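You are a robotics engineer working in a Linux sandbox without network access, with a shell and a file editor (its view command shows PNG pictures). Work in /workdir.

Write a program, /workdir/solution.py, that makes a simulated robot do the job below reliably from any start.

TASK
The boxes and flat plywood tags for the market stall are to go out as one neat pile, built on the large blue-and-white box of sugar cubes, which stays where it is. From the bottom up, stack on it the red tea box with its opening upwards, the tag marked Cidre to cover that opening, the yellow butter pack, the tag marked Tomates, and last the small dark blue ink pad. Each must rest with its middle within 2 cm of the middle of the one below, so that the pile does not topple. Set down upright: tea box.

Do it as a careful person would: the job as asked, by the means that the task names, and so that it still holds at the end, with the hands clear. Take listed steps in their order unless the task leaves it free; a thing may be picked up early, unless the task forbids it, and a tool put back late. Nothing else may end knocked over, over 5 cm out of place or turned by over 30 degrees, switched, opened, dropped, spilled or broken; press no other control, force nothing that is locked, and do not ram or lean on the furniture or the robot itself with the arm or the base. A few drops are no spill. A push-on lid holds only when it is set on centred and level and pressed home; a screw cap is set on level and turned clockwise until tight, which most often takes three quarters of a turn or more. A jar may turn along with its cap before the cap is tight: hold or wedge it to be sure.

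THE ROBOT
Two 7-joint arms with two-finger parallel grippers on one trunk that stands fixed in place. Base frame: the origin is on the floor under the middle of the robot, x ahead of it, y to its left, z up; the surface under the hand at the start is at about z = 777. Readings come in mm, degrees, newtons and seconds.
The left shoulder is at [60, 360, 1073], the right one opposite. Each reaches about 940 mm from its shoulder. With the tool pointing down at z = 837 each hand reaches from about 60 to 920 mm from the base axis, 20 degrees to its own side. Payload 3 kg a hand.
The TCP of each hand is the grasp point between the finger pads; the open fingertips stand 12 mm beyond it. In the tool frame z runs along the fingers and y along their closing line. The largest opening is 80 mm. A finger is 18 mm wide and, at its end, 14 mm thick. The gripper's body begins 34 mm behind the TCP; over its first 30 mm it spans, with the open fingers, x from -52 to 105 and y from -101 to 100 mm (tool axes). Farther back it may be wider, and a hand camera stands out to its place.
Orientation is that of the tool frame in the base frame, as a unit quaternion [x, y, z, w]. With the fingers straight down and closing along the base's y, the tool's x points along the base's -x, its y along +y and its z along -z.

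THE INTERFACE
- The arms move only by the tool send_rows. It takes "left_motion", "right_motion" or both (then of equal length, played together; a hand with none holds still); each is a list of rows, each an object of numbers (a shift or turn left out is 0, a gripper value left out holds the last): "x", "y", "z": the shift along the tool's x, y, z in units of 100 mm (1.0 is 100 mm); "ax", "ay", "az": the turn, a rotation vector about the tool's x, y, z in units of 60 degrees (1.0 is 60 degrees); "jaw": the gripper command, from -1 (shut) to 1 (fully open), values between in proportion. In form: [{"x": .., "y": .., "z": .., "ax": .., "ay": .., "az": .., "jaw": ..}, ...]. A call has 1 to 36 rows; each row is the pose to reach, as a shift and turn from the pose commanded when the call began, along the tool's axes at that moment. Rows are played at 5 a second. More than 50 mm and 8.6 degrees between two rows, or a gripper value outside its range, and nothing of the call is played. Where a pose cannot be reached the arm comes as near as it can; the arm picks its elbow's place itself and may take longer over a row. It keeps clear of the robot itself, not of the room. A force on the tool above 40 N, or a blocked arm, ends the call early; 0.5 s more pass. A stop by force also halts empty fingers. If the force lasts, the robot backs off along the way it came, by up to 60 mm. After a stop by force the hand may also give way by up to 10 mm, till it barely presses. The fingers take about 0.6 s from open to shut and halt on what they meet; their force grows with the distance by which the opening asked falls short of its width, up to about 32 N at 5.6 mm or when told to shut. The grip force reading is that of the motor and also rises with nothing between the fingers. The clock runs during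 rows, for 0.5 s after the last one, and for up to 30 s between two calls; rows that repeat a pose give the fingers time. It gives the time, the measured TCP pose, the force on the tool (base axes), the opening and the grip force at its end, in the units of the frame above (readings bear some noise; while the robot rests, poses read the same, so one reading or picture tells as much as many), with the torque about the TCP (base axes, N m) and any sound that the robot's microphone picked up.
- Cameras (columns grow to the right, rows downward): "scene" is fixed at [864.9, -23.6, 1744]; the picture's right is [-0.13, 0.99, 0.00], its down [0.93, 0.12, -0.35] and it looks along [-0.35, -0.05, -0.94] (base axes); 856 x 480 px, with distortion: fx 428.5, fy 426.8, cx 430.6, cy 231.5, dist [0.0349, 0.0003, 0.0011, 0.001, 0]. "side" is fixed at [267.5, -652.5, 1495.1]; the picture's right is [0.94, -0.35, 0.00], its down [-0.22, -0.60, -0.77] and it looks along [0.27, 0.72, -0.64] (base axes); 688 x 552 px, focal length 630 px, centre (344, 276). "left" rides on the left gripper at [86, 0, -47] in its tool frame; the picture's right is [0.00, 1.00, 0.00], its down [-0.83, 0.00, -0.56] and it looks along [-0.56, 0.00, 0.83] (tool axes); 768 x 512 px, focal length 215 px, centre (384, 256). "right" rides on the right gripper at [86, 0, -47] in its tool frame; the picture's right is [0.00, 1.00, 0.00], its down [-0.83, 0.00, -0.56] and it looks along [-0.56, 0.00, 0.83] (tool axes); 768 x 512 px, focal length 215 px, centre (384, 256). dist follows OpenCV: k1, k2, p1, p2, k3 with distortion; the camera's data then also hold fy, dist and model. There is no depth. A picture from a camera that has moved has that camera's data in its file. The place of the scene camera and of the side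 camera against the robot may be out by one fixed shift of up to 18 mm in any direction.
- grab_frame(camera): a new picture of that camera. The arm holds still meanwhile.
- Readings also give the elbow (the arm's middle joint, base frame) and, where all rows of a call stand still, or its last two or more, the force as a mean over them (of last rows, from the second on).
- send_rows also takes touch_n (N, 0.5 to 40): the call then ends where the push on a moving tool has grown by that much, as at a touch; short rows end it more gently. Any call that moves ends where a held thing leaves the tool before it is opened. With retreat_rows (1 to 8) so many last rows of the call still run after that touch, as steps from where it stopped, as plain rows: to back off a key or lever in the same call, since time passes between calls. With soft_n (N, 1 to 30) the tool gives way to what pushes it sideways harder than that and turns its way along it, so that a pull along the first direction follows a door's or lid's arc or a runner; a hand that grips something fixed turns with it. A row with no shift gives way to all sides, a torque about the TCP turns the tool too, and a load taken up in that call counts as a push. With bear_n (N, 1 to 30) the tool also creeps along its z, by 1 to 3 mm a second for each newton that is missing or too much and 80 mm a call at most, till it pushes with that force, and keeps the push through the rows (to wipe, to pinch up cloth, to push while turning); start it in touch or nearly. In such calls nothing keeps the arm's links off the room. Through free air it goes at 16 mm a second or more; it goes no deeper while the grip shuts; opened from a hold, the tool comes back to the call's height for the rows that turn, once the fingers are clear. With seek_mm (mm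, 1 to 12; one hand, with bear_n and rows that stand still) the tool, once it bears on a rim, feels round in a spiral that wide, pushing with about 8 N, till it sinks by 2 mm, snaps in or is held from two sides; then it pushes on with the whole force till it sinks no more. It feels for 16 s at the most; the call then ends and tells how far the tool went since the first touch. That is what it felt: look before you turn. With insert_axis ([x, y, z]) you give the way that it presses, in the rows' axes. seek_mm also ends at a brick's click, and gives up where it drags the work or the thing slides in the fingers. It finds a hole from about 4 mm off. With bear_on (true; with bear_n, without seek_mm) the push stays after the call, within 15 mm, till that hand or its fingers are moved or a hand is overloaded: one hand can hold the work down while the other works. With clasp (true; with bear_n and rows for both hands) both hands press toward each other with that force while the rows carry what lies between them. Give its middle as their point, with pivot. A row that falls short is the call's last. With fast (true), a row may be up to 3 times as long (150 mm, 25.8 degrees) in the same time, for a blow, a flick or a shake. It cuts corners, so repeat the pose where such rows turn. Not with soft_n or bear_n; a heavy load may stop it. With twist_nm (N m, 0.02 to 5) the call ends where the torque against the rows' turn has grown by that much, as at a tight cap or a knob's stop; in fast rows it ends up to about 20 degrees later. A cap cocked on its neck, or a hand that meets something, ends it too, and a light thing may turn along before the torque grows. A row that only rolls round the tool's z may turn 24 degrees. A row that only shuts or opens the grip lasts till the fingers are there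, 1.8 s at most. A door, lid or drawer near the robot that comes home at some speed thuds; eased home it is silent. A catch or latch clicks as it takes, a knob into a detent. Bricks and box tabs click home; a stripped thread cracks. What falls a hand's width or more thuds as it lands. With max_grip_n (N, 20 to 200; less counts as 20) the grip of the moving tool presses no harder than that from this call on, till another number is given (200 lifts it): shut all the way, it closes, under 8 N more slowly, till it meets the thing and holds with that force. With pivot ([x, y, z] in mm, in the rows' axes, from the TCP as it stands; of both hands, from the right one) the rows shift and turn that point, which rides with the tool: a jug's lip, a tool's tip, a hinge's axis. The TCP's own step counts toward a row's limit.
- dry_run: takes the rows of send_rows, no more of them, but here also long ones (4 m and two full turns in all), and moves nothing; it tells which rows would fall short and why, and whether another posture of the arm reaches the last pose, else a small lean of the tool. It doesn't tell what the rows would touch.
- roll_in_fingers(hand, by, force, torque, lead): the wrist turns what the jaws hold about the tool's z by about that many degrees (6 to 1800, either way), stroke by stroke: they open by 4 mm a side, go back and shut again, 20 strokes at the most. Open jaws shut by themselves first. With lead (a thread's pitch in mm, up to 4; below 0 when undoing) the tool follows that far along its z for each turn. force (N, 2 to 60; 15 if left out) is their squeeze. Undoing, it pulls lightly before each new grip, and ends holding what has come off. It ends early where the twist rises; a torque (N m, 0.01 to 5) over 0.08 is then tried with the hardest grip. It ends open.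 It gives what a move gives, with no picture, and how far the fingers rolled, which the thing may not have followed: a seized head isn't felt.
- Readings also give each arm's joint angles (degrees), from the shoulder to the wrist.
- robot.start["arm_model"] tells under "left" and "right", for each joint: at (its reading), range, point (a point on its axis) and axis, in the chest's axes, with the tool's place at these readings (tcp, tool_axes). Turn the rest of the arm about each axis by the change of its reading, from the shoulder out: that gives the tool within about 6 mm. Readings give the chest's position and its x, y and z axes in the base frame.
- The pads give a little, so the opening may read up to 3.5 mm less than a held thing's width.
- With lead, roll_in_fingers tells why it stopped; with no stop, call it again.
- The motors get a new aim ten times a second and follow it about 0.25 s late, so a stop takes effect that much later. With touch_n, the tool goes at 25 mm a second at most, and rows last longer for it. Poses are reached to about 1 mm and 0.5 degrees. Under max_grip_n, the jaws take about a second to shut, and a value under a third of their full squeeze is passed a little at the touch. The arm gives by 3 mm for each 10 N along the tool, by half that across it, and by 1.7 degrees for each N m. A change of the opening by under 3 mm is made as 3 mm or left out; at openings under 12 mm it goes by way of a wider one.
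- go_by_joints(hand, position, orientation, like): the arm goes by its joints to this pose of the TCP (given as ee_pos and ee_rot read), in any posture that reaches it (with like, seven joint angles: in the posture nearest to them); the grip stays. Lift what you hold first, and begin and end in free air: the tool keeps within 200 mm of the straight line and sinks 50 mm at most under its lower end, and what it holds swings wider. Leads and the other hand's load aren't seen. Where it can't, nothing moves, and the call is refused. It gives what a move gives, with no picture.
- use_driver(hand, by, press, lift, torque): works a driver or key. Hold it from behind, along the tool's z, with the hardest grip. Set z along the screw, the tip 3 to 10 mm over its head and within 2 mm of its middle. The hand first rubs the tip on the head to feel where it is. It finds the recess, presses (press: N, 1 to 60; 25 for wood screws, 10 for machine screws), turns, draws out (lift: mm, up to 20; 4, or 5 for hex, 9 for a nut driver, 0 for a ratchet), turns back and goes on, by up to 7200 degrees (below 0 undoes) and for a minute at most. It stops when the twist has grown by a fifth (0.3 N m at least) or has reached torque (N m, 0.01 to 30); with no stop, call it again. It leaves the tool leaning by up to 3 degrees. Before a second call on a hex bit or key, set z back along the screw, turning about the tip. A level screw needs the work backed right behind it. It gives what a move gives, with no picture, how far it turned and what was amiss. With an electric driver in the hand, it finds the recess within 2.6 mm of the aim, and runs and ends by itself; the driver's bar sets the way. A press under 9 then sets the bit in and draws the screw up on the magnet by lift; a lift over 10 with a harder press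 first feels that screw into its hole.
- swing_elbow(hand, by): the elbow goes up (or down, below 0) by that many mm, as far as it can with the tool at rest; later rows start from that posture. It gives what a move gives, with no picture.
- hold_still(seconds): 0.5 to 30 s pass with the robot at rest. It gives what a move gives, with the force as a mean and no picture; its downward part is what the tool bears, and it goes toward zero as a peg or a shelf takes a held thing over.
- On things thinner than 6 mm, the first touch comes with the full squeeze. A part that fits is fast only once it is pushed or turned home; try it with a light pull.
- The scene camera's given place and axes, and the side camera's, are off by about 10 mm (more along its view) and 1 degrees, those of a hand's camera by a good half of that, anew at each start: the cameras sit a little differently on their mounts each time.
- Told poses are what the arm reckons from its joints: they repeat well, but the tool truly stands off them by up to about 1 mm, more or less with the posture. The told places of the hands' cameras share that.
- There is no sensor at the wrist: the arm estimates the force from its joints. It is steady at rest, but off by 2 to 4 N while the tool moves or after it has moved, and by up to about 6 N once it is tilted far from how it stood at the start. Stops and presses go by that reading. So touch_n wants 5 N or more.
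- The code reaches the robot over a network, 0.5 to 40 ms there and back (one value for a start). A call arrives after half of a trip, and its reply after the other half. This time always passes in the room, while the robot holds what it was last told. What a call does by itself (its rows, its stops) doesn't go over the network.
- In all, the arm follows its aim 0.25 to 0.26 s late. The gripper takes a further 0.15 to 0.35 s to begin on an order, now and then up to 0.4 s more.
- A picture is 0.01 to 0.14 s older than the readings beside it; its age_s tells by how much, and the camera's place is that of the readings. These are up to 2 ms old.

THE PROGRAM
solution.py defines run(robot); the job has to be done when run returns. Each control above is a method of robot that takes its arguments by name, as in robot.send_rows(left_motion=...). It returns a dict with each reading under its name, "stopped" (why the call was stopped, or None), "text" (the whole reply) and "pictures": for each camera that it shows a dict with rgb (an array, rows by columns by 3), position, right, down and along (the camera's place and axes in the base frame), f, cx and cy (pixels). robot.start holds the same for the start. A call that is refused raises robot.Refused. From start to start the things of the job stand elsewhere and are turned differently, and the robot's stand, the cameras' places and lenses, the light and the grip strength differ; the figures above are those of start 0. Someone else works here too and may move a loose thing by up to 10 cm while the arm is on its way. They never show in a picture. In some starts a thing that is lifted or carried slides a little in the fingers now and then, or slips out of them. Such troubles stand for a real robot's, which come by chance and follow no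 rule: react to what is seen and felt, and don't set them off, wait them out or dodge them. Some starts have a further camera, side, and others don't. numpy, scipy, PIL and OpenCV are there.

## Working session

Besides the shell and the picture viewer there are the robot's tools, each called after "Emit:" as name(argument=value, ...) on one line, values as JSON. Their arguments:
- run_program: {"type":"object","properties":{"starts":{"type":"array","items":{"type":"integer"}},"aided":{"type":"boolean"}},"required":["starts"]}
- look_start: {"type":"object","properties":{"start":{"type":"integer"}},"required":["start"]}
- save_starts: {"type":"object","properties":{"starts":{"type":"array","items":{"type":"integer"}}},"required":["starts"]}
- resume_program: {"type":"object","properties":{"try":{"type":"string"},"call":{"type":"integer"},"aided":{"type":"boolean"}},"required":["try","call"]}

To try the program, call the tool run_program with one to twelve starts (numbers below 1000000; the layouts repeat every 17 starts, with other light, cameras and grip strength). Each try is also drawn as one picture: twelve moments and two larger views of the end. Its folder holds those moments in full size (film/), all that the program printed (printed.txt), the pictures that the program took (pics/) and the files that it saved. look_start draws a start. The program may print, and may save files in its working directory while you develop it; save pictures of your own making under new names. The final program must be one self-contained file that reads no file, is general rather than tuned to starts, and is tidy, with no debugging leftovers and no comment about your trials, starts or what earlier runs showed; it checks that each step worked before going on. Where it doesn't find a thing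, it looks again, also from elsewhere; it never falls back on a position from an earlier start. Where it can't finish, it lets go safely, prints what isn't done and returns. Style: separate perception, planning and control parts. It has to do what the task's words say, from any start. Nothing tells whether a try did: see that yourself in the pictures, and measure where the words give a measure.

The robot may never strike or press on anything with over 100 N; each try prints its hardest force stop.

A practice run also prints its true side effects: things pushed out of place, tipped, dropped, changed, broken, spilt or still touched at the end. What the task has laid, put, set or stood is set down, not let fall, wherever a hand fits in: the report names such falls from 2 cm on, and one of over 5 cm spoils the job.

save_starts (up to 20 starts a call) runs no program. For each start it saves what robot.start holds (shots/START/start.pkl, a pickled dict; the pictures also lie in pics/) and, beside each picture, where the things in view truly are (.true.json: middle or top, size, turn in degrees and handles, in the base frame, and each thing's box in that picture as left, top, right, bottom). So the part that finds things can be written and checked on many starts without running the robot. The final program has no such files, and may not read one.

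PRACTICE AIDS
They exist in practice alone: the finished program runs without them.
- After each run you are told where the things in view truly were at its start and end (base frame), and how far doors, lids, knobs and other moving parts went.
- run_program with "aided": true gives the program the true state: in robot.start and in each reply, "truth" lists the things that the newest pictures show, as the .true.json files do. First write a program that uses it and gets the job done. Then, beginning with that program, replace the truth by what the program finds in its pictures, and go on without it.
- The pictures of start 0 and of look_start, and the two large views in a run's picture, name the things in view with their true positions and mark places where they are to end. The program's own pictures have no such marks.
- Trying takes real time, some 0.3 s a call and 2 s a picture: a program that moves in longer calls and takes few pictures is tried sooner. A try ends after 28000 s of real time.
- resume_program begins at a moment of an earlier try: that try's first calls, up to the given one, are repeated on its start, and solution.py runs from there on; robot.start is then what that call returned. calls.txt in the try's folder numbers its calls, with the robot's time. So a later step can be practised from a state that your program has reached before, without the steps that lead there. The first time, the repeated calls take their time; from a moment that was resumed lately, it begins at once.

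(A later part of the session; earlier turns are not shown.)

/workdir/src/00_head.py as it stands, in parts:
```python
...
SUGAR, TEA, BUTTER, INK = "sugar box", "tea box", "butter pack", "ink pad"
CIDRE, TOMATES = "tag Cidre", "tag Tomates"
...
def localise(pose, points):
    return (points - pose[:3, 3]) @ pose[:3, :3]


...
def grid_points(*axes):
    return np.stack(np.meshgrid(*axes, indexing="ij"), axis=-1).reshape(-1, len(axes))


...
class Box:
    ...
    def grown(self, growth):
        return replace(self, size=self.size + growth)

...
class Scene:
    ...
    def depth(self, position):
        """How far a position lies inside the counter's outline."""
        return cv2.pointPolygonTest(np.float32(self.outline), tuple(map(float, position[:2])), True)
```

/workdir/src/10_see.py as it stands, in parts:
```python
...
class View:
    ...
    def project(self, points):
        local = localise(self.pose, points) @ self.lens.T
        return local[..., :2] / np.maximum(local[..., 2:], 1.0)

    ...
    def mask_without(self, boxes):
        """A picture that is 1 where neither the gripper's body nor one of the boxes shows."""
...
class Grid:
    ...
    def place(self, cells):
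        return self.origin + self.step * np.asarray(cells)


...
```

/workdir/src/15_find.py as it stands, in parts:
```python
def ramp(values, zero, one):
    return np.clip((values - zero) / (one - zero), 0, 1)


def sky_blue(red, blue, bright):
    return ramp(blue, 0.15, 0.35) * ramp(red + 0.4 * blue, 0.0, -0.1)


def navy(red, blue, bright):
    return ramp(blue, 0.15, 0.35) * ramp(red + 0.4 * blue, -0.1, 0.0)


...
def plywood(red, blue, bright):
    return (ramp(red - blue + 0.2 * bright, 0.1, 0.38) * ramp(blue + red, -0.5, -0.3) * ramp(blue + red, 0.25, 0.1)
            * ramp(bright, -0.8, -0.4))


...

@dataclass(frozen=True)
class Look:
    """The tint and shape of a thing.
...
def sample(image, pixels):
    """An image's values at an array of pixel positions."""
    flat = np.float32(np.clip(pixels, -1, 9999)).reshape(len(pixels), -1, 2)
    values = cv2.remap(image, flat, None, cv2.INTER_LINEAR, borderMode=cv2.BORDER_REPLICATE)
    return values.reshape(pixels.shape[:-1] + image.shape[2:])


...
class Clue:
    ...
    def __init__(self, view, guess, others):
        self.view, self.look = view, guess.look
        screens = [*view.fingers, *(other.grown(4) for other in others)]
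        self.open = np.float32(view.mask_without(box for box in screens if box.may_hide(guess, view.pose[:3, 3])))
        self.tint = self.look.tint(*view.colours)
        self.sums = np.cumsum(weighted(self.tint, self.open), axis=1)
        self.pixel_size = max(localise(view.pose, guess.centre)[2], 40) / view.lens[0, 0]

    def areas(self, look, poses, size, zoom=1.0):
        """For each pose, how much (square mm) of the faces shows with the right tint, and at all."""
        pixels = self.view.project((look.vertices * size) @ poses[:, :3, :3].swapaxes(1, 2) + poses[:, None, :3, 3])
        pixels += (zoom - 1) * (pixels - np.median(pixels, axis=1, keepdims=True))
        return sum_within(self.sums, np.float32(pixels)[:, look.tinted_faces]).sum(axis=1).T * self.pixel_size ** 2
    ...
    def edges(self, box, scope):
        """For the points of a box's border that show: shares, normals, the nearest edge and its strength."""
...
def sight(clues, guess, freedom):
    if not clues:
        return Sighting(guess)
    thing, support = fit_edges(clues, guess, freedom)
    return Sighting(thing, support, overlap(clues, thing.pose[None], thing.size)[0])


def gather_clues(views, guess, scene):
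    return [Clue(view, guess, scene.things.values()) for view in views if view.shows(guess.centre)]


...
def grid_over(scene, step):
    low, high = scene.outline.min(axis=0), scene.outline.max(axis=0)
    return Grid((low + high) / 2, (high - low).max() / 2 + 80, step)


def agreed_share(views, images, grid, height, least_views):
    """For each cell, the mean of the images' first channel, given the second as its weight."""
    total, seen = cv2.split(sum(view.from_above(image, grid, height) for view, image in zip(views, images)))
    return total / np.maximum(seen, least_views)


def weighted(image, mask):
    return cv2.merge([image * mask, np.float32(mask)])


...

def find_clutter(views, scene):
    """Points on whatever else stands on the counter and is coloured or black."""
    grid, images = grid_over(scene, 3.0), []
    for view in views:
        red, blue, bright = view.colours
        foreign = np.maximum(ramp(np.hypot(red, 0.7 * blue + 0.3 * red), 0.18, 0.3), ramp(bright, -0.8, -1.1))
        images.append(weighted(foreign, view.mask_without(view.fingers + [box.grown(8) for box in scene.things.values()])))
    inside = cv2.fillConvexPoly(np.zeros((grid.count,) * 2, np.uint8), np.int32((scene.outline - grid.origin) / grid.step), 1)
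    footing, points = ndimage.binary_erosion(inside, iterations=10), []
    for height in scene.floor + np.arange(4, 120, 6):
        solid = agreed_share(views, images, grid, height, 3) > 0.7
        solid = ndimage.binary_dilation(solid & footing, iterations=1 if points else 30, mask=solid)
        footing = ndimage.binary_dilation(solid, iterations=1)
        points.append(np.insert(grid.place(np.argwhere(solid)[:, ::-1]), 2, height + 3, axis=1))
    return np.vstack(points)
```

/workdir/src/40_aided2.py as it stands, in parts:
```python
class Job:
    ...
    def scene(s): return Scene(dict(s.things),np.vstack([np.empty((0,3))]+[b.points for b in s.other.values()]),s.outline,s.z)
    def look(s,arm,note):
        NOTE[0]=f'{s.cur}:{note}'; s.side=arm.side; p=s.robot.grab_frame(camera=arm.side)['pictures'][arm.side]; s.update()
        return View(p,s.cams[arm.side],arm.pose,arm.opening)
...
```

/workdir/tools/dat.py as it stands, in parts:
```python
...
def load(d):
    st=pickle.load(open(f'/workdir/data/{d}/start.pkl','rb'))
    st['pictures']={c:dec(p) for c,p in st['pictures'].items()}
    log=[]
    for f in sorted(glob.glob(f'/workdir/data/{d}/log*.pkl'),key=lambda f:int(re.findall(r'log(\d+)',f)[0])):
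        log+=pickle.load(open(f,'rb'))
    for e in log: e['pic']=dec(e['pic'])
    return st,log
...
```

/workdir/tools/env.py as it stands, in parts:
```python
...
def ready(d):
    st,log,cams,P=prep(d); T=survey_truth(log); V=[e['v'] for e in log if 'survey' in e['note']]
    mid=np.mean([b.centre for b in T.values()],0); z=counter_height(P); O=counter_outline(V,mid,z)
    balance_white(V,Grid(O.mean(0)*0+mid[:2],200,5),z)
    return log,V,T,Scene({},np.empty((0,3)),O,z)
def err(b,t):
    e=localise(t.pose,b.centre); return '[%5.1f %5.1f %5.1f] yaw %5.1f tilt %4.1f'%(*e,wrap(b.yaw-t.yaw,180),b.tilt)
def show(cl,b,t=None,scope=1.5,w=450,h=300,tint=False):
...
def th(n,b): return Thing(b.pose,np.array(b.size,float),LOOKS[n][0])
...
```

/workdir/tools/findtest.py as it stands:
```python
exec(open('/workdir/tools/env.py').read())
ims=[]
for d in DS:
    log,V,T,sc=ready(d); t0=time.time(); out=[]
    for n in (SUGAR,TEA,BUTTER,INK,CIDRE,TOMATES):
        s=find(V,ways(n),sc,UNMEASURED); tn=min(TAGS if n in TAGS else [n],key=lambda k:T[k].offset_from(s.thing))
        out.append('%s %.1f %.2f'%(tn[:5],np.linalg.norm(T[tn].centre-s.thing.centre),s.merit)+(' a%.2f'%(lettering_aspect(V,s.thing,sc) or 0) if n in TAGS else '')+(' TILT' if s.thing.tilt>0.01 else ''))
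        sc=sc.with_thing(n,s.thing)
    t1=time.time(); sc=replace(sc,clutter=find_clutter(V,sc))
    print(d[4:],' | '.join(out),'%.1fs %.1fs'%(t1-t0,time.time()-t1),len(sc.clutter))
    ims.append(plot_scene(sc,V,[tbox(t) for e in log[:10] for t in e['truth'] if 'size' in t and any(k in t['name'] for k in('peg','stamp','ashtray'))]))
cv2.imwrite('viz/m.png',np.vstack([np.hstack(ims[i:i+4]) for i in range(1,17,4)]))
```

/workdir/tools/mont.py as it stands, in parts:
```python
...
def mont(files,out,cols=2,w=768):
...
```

View /workdir/viz/m.png

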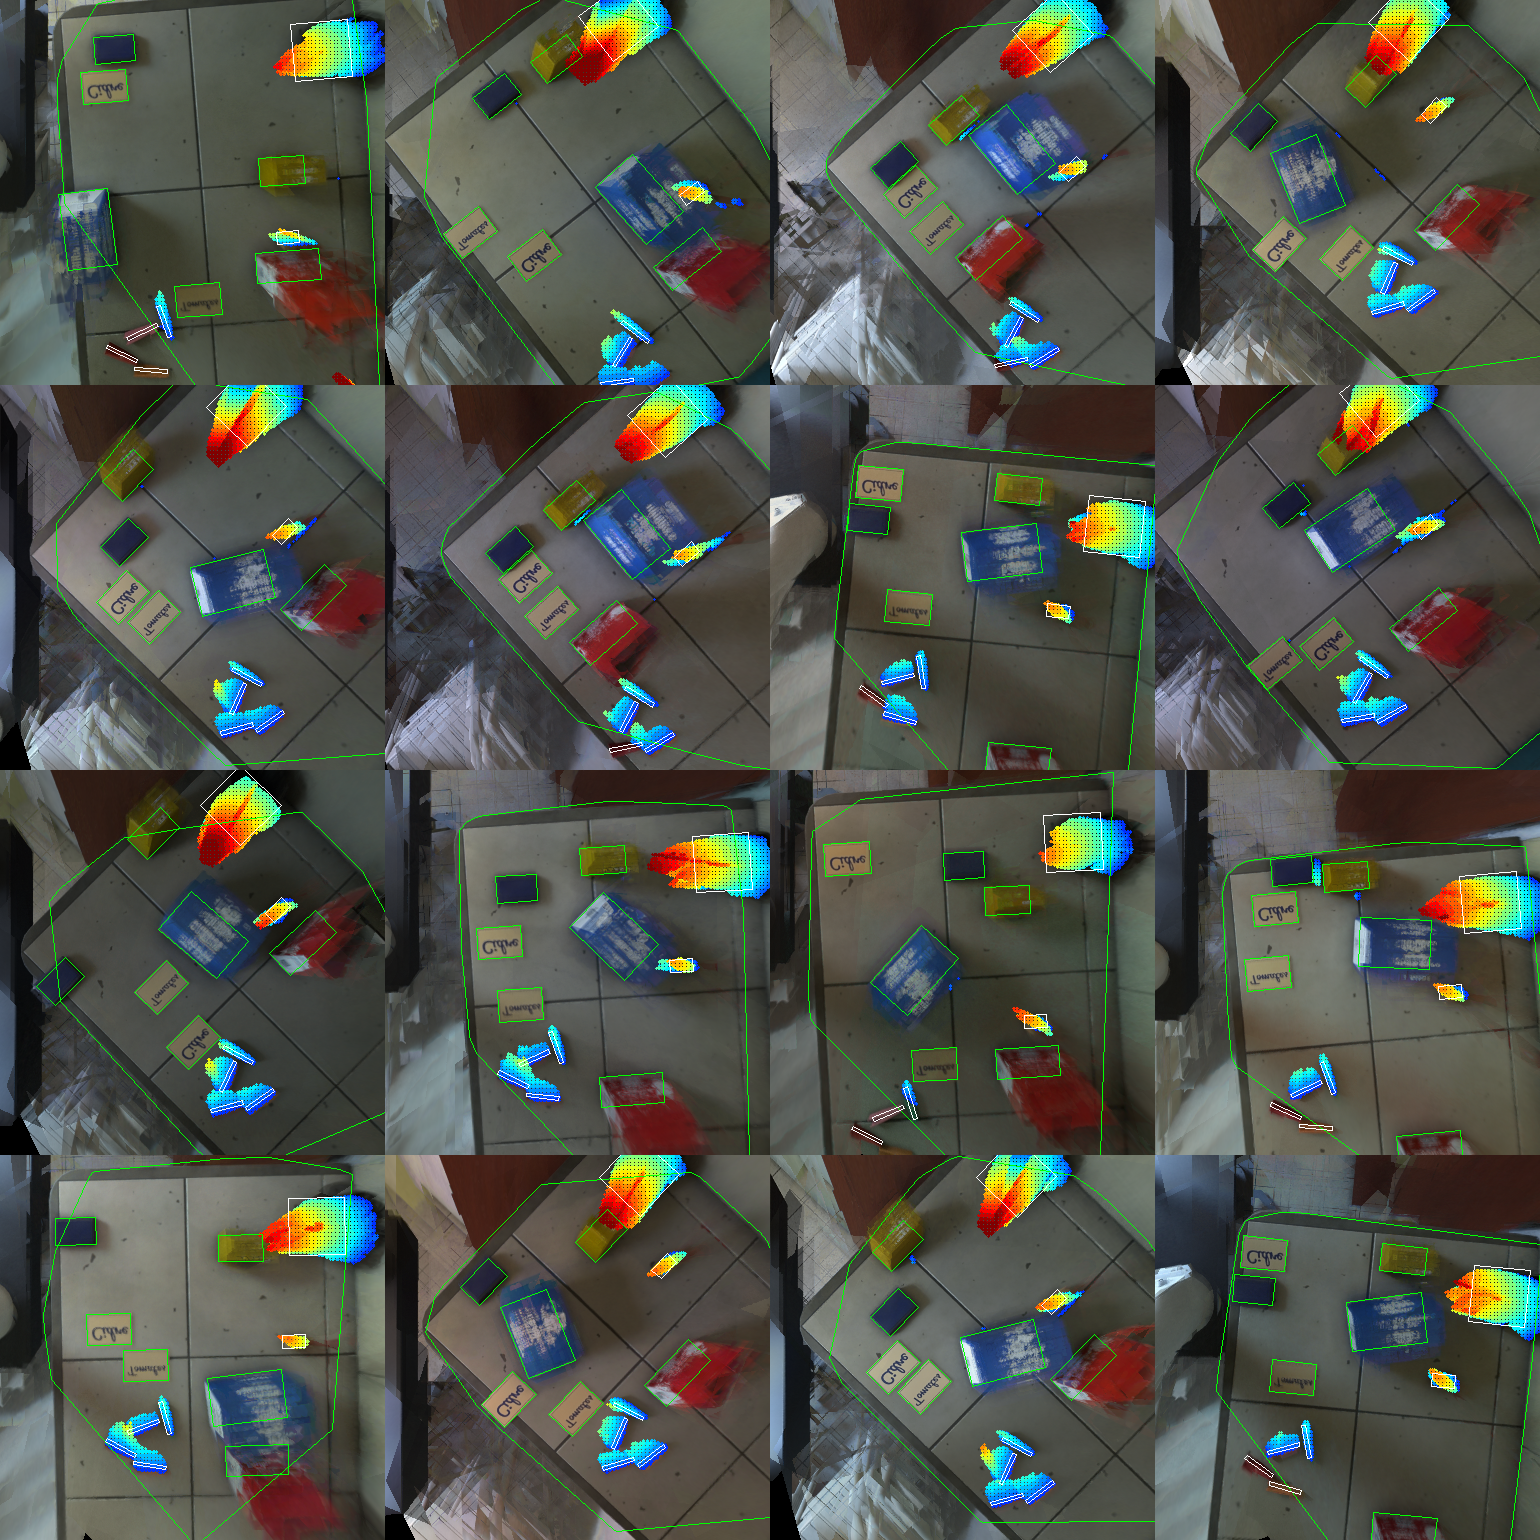

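```bash
cd /workdir && cat > /tmp/b.py <<'E'
exec(open('/workdir/tools/env.py').read())
ims=[]
for d,n in (('004_start1',SUGAR),('008_start28',SUGAR),('008_start30',CIDRE)):
    log,V,T,sc=ready(d)
    t=th(n,T[n]); cl=gather_clues(V,t,sc)
    s=sight(cl,t,UNMEASURED); b=s.thing; print(n,err(b,t),(b.size-t.size).round(1),s.support,s.overlap)
    cl=[c for c in cl if len(c.edges(b,1.5)[0])>30]
    ims+=[show(c,b,t) for c in (cl*2)[:8:3]]+[show(cl[0],b,t,tint=True)]
mont(ims,'viz/m.png',4,420)
E
rm viz/m.png; python3 /tmp/b.py
```

```text
sugar box [ -0.0  -1.7  -0.6] yaw   0.7 tilt  0.0 [-3.4 -4.4 -1.2] 0.5859788359788359 0.4043821432565473
sugar box [ -0.0   0.7  -0.8] yaw  -0.1 tilt  0.0 [-4.2 -4.2 -1.6] 0.7604673807205453 0.5072864291830974
tag Cidre [ -2.3   1.2   0.0] yaw  -0.2 tilt  0.0 [-3.5 -1.2  0. ] 0.8058727569331158 0.4848811121792563
```

View /workdir/viz/m.png

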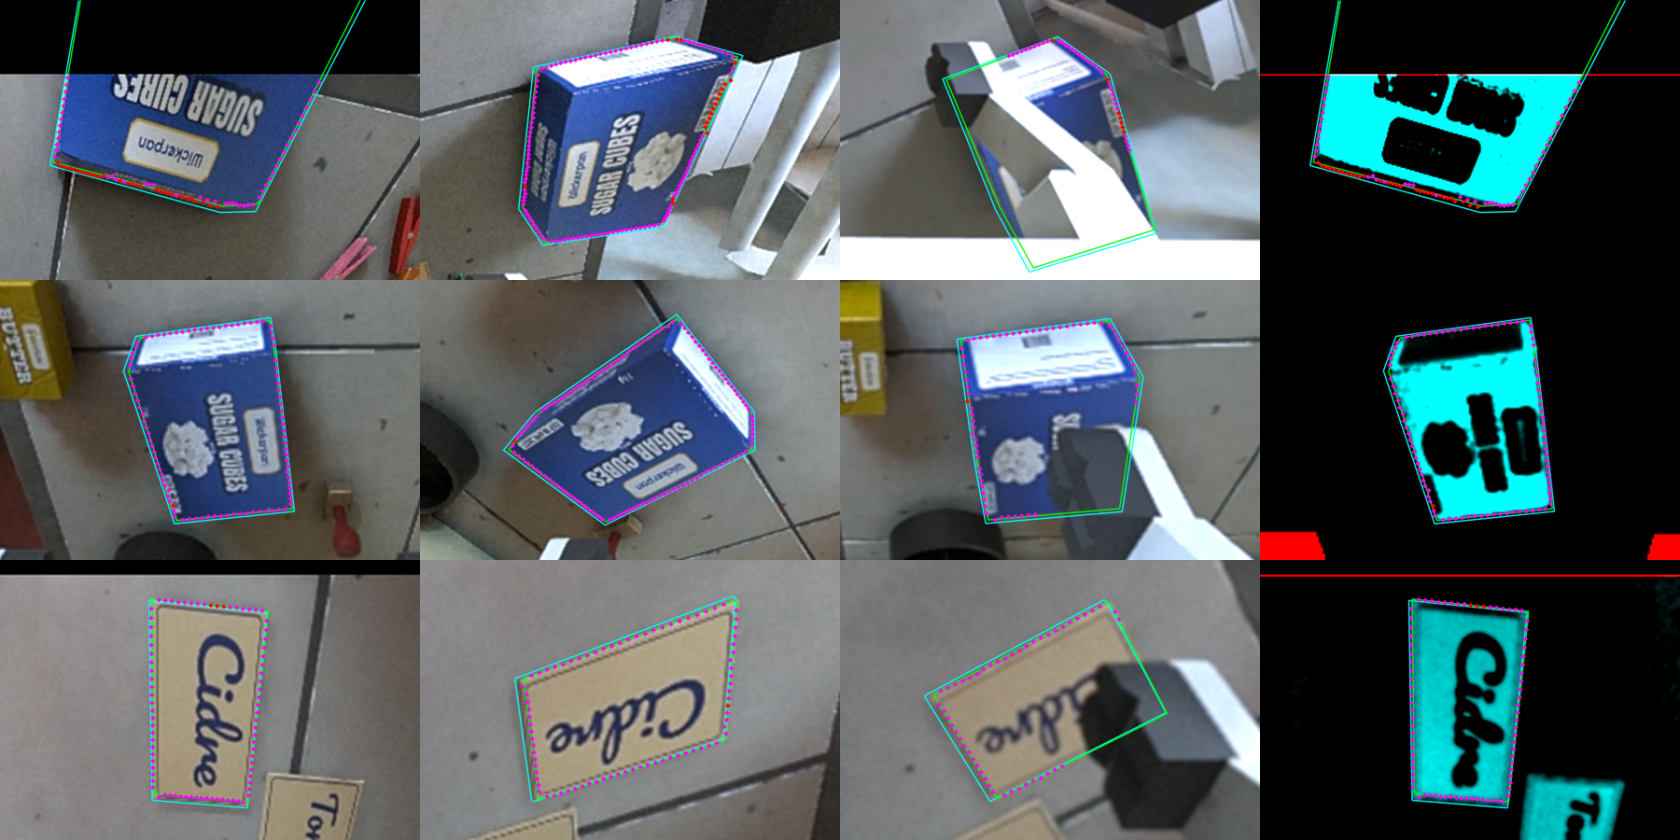

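```bash
cd /workdir && cat > /tmp/b.py <<'E'
import pickle,numpy as np
rows=pickle.load(open('/tmp/col.pkl','rb'))
for di in range(17):
  out=[]
  for cam in('left','right'):
    def C(n):
        c=np.vstack([np.log((r[5]+4)/(r[6]+4)) for r in rows if n in r[3] and r[0]==di and r[2]==cam and r[1]<10]); return c[:,0]-c[:,1],c[:,2]-c[:,1],c.max(1)
    o=''
    for n in('sugar','ink pad'):
        a,b,v=C(n); m=b>.3; o+=' %s a%.2f b%.2f'%(n[:3],np.median(a[m]),np.median(b[m]))
    a,b,v=C('tag'); o+=' tag w%.2f v%.2f'%(np.percentile(a-b,60),np.percentile(v,60))
    a,b,v=C('counter'); o+=' cnt %.2f'%np.percentile(a-b+.2*v,95)
    out.append(o)
  print(di,' |'.join(out))
E
python3 /tmp/b.py
```

```text
0  sug a-0.39 b0.51 ink a-0.13 b0.48 tag w0.23 v0.38 cnt 0.13 | sug a-0.55 b0.61 ink a-0.16 b0.56 tag w0.30 v0.38 cnt 0.12
1  sug a-0.38 b0.55 ink a-0.06 b0.40 tag w0.37 v0.20 cnt 0.11 | sug a-0.26 b0.53 ink a-0.09 b0.60 tag w0.39 v0.33 cnt 0.09
2  sug a-0.46 b0.62 ink a-0.08 b0.42 tag w0.30 v0.47 cnt 0.19 | sug a-0.42 b0.57 ink a-0.12 b0.49 tag w0.24 v0.42 cnt 0.13
3  sug a-0.43 b0.66 ink a-0.08 b0.52 tag w0.32 v0.22 cnt 0.14 | sug a-0.44 b0.61 ink a-0.10 b0.51 tag w0.31 v0.25 cnt 0.12
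4  sug a-0.43 b0.60 ink a-0.02 b0.42 tag w0.21 v0.56 cnt 0.16 | sug a-0.50 b0.66 ink a-0.04 b0.55 tag w0.25 v0.67 cnt 0.18
5  sug a-0.42 b0.53 ink a-0.05 b0.51 tag w0.20 v0.55 cnt 0.15 | sug a-0.41 b0.58 ink a-0.02 b0.52 tag w0.25 v0.69 cnt 0.21
6  sug a-0.47 b0.57 ink a-0.13 b0.55 tag w0.25 v0.43 cnt 0.21 | sug a-0.45 b0.56 ink a-0.14 b0.60 tag w0.25 v0.45 cnt 0.23
7  sug a-0.43 b0.65 ink a-0.08 b0.42 tag w0.26 v0.55 cnt 0.19 | sug a-0.38 b0.58 ink a-0.11 b0.51 tag w0.27 v0.41 cnt 0.18
8  sug a-0.38 b0.58 ink a-0.07 b0.48 tag w0.26 v0.28 cnt 0.12 | sug a-0.53 b0.60 ink a-0.13 b0.62 tag w0.25 v0.30 cnt 0.14
9  sug a-0.46 b0.52 ink a-0.12 b0.52 tag w0.24 v0.50 cnt 0.09 | sug a-0.43 b0.55 ink a-0.07 b0.49 tag w0.23 v0.53 cnt 0.09
10  sug a-0.41 b0.53 ink a-0.07 b0.48 tag w0.28 v0.35 cnt 0.17 | sug a-0.36 b0.53 ink a-0.06 b0.52 tag w0.29 v0.28 cnt 0.12
11  sug a-0.45 b0.62 ink a-0.05 b0.42 tag w0.31 v0.30 cnt 0.14 | sug a-0.54 b0.63 ink a-0.12 b0.44 tag w0.34 v0.51 cnt 0.13
12  sug a-0.41 b0.63 ink a-0.10 b0.59 tag w0.16 v0.39 cnt 0.19 | sug a-0.34 b0.62 ink a-0.10 b0.65 tag w0.19 v0.36 cnt 0.17
13  sug a-0.49 b0.54 ink a-0.07 b0.40 tag w0.24 v0.26 cnt 0.08 | sug a-0.51 b0.49 ink a-0.13 b0.48 tag w0.25 v0.26 cnt 0.07
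14  sug a-0.64 b0.60 ink a-0.06 b0.44 tag w0.25 v0.59 cnt 0.17 | sug a-0.55 b0.68 ink a-0.04 b0.53 tag w0.29 v0.68 cnt 0.17
15  sug a-0.39 b0.64 ink a-0.15 b0.55 tag w0.17 v0.59 cnt 0.10 | sug a-0.47 b0.62 ink a-0.19 b0.53 tag w0.17 v0.67 cnt 0.10
16  sug a-0.57 b0.66 ink a-0.15 b0.48 tag w0.20 v0.36 cnt 0.21 | sug a-0.37 b0.55 ink a-0.14 b0.52 tag w0.18 v0.32 cnt 0.12
```

```bash
cd /workdir && python3 - <<'E'
s=open('/workdir/src/15_find.py').read()
s=s.replace('''def sky_blue(red, blue, bright):
    return ramp(blue, 0.15, 0.35) * ramp(red + 0.4 * blue, 0.0, -0.1)
''','''def any_blue(red, blue, bright):
    return ramp(blue - 0.5 * red, 0.2, 0.5) * ramp(blue, 0.1, 0.25)
''').replace("sky_blue","any_blue").replace("ramp(red + 0.4 * blue, -0.1, 0.0)","ramp(red + 0.45 * blue, -0.12, 0.0)").replace("0.2 * bright, 0.1, 0.38)","0.2 * bright, 0.06, 0.42)")
s=s.replace('''        self.tint = self.look.tint(*view.colours)
''','''        self.pixel_size = max(localise(view.pose, guess.centre)[2], 40) / view.lens[0, 0]
        tint = self.look.tint(*view.colours)
        window = view.project(guess.centre) + grid_points(*[np.linspace(-85, 85, 30)] * 2) / self.pixel_size
        faint, strong = np.percentile(sample(tint, window), (40, 94))
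        self.tint = np.float32(ramp(tint, min(faint, 0.5), max(strong, min(faint, 0.5) + 0.4)))
''').replace('''axis=1)
        self.pixel_size = max(localise(view.pose, guess.centre)[2], 40) / view.lens[0, 0]
''','''axis=1)
''').replace("[:5]:","[:7]:")
a=s.index("def find_clutter")
s=s[:a]+'''def find_clutter(views, scene):
    """Points on whatever else stands on the counter: coloured things, and black ones too tall for shadows."""
    grid, points = grid_over(scene, 3.0), [np.empty((0, 3))]
    masks = [view.mask_without([*view.fingers, *(box.grown(10) for box in scene.things.values())]) for view in views]
    rises = np.arange(3, 110, 5)
    for tint, least_layers in ((colourful, 2), (black, 6)):
        images = [weighted(tint(*view.colours), mask) for view, mask in zip(views, masks)]
        solid = np.array([agreed_share(views, images, grid, scene.floor + rise, 3) > 0.72 for rise in rises])
        feet, count = ndimage.label(solid[:least_layers].all(axis=0))
        for foot in (feet == label + 1 for label in range(count)):
            places = grid.place(np.argwhere(foot)[:, ::-1])
            if 20 < len(places) < 3000 and scene.depth(places.mean(axis=0)) > -25:
                column = solid & ndimage.binary_dilation(foot, iterations=2)
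                column[1:] &= np.logical_and.accumulate(column.any(axis=(1, 2)))[:-1, None, None]
                cells = np.argwhere(column & ~ndimage.binary_erosion(column))
                points.append(np.column_stack([grid.place(cells[:, :0:-1]), scene.floor + rises[cells[:, 0]] + 2]))
    return np.vstack(points)

'''
s=s.replace('''@dataclass(frozen=True)
class Look''','''def colourful(red, blue, bright):
    return ramp(np.hypot(red, 0.7 * blue), 0.22, 0.34)


def black(red, blue, bright):
    return ramp(bright, -0.5, -0.9)


@dataclass(frozen=True)
class Look''')
open('/workdir/src/15_find.py','w').write(s)
E
rm viz/m.png; time timeout 400 python3 -u -W ignore tools/findtest.py
```

```text
start0 sugar 1.0 1.29 | tea b 1.8 1.33 | butte 2.6 1.48 | ink p 2.1 1.61 | tag T 1.9 1.50 a4.34 | tag C 1.3 1.43 a2.64 6.7s 0.7s 9413
start1 sugar 2.0 1.04 | tea b 2.2 1.29 | butte 1.9 1.49 | ink p 0.9 1.58 | tag T 0.9 1.54 a4.43 | tag C 1.8 1.47 a2.64 5.9s 0.9s 11959
start16 sugar 2.7 1.26 | tea b 0.6 1.45 | butte 2.0 1.49 | ink p 0.6 1.57 | tag T 1.9 1.47 a4.25 | tag C 1.9 1.43 a2.66 4.9s 0.7s 7509
start6 sugar 1.3 1.35 | tea b 0.9 1.26 | butte 1.0 1.43 | ink p 0.9 1.62 | tag C 2.4 1.45 a2.67 | tag T 2.6 1.49 a4.32 5.2s 0.6s 10425
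start20 sugar 1.1 1.21 | tea b 2.3 1.35 | butte 2.1 1.47 | ink p 1.2 1.49 | tag T 1.1 1.56 a4.30 | tag C 0.5 1.50 a2.66 3.6s 0.7s 2093
start22 sugar 1.5 1.06 | tea b 1.2 1.36 | butte 1.6 1.49 | ink p 1.1 1.62 | tag C 1.1 1.37 a2.63 | tag T 1.9 1.44 a4.40 5.6s 0.7s 10319
start23 sugar 1.5 1.31 | tea b 1.5 1.34 | butte 0.7 1.47 | ink p 1.3 1.61 | tag T 2.4 1.50 a4.30 | tag C 2.0 1.45 a2.67 4.8s 0.7s 9750
start29 sugar 1.2 1.24 | tea b 4.0 1.36 | butte 0.5 1.39 | ink p 0.6 1.53 | tag T 1.2 1.49 a4.42 | tag C 1.6 1.48 a2.64 3.8s 0.7s 7225
start24 sugar 1.3 1.19 | tea b 1.6 1.35 | butte 1.8 1.46 | ink p 0.4 1.52 | tag T 1.3 1.42 a4.30 | tag C 2.5 1.43 a2.62 4.6s 0.7s 13006
start25 sugar 2.2 1.30 | tea b 3.0 1.26 | butte 1.9 1.49 | ink p 1.2 1.53 | tag T 2.7 1.52 a4.28 | tag C 1.5 1.50 a2.66 5.7s 0.7s 2959
start26 sugar 0.4 1.14 | tea b 0.8 1.29 | butte 0.5 1.46 | ink p 0.4 1.63 | tag T 2.1 1.46 a4.42 | tag C 2.3 1.43 a2.60 5.8s 0.7s 7460
start27 sugar 1.2 1.20 | tea b 3.3 1.31 | butte 2.2 1.46 | ink p 1.0 1.52 | tag C 0.6 1.50 a2.63 | tag T 3.4 1.49 a4.36 5.7s 0.7s 10791
start28 sugar 6.6 1.14 | tea b 5.2 1.38 | butte 1.3 1.42 | ink p 0.9 1.54 | tag C 1.4 1.40 a2.68 | tag T 1.8 1.47 a4.35 4.7s 0.6s 6559
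start30 sugar 5.4 1.10 | tea b 0.9 1.40 | butte 1.6 1.41 | ink p 1.2 1.56 | tag T 1.3 1.42 a4.28 | tag C 2.8 1.37 a2.60 4.6s 0.6s 6770
start37 sugar 1.7 1.21 | tea b 2.5 1.40 | butte 2.6 1.48 | ink p 1.8 1.52 | tag T 1.5 1.55 a4.38 | tag C 2.0 1.51 a2.66 3.7s 0.7s 10086
start39 sugar 1.0 1.05 | tea b 0.5 1.40 | butte 1.8 1.51 | ink p 1.8 1.52 | tag T 1.0 1.48 a4.32 | tag C 1.6 1.44 a2.64 4.4s 0.7s 10778
start46 sugar 1.6 1.25 | tea b 4.4 1.39 | butte 1.9 1.42 | ink p 1.6 1.51 | tag T 2.4 1.37 a4.37 | tag C 2.6 1.47 a2.68 4.5s 0.7s 7661
real	1m52.058s
user	2m8.451s
sys	0m2.846s
```

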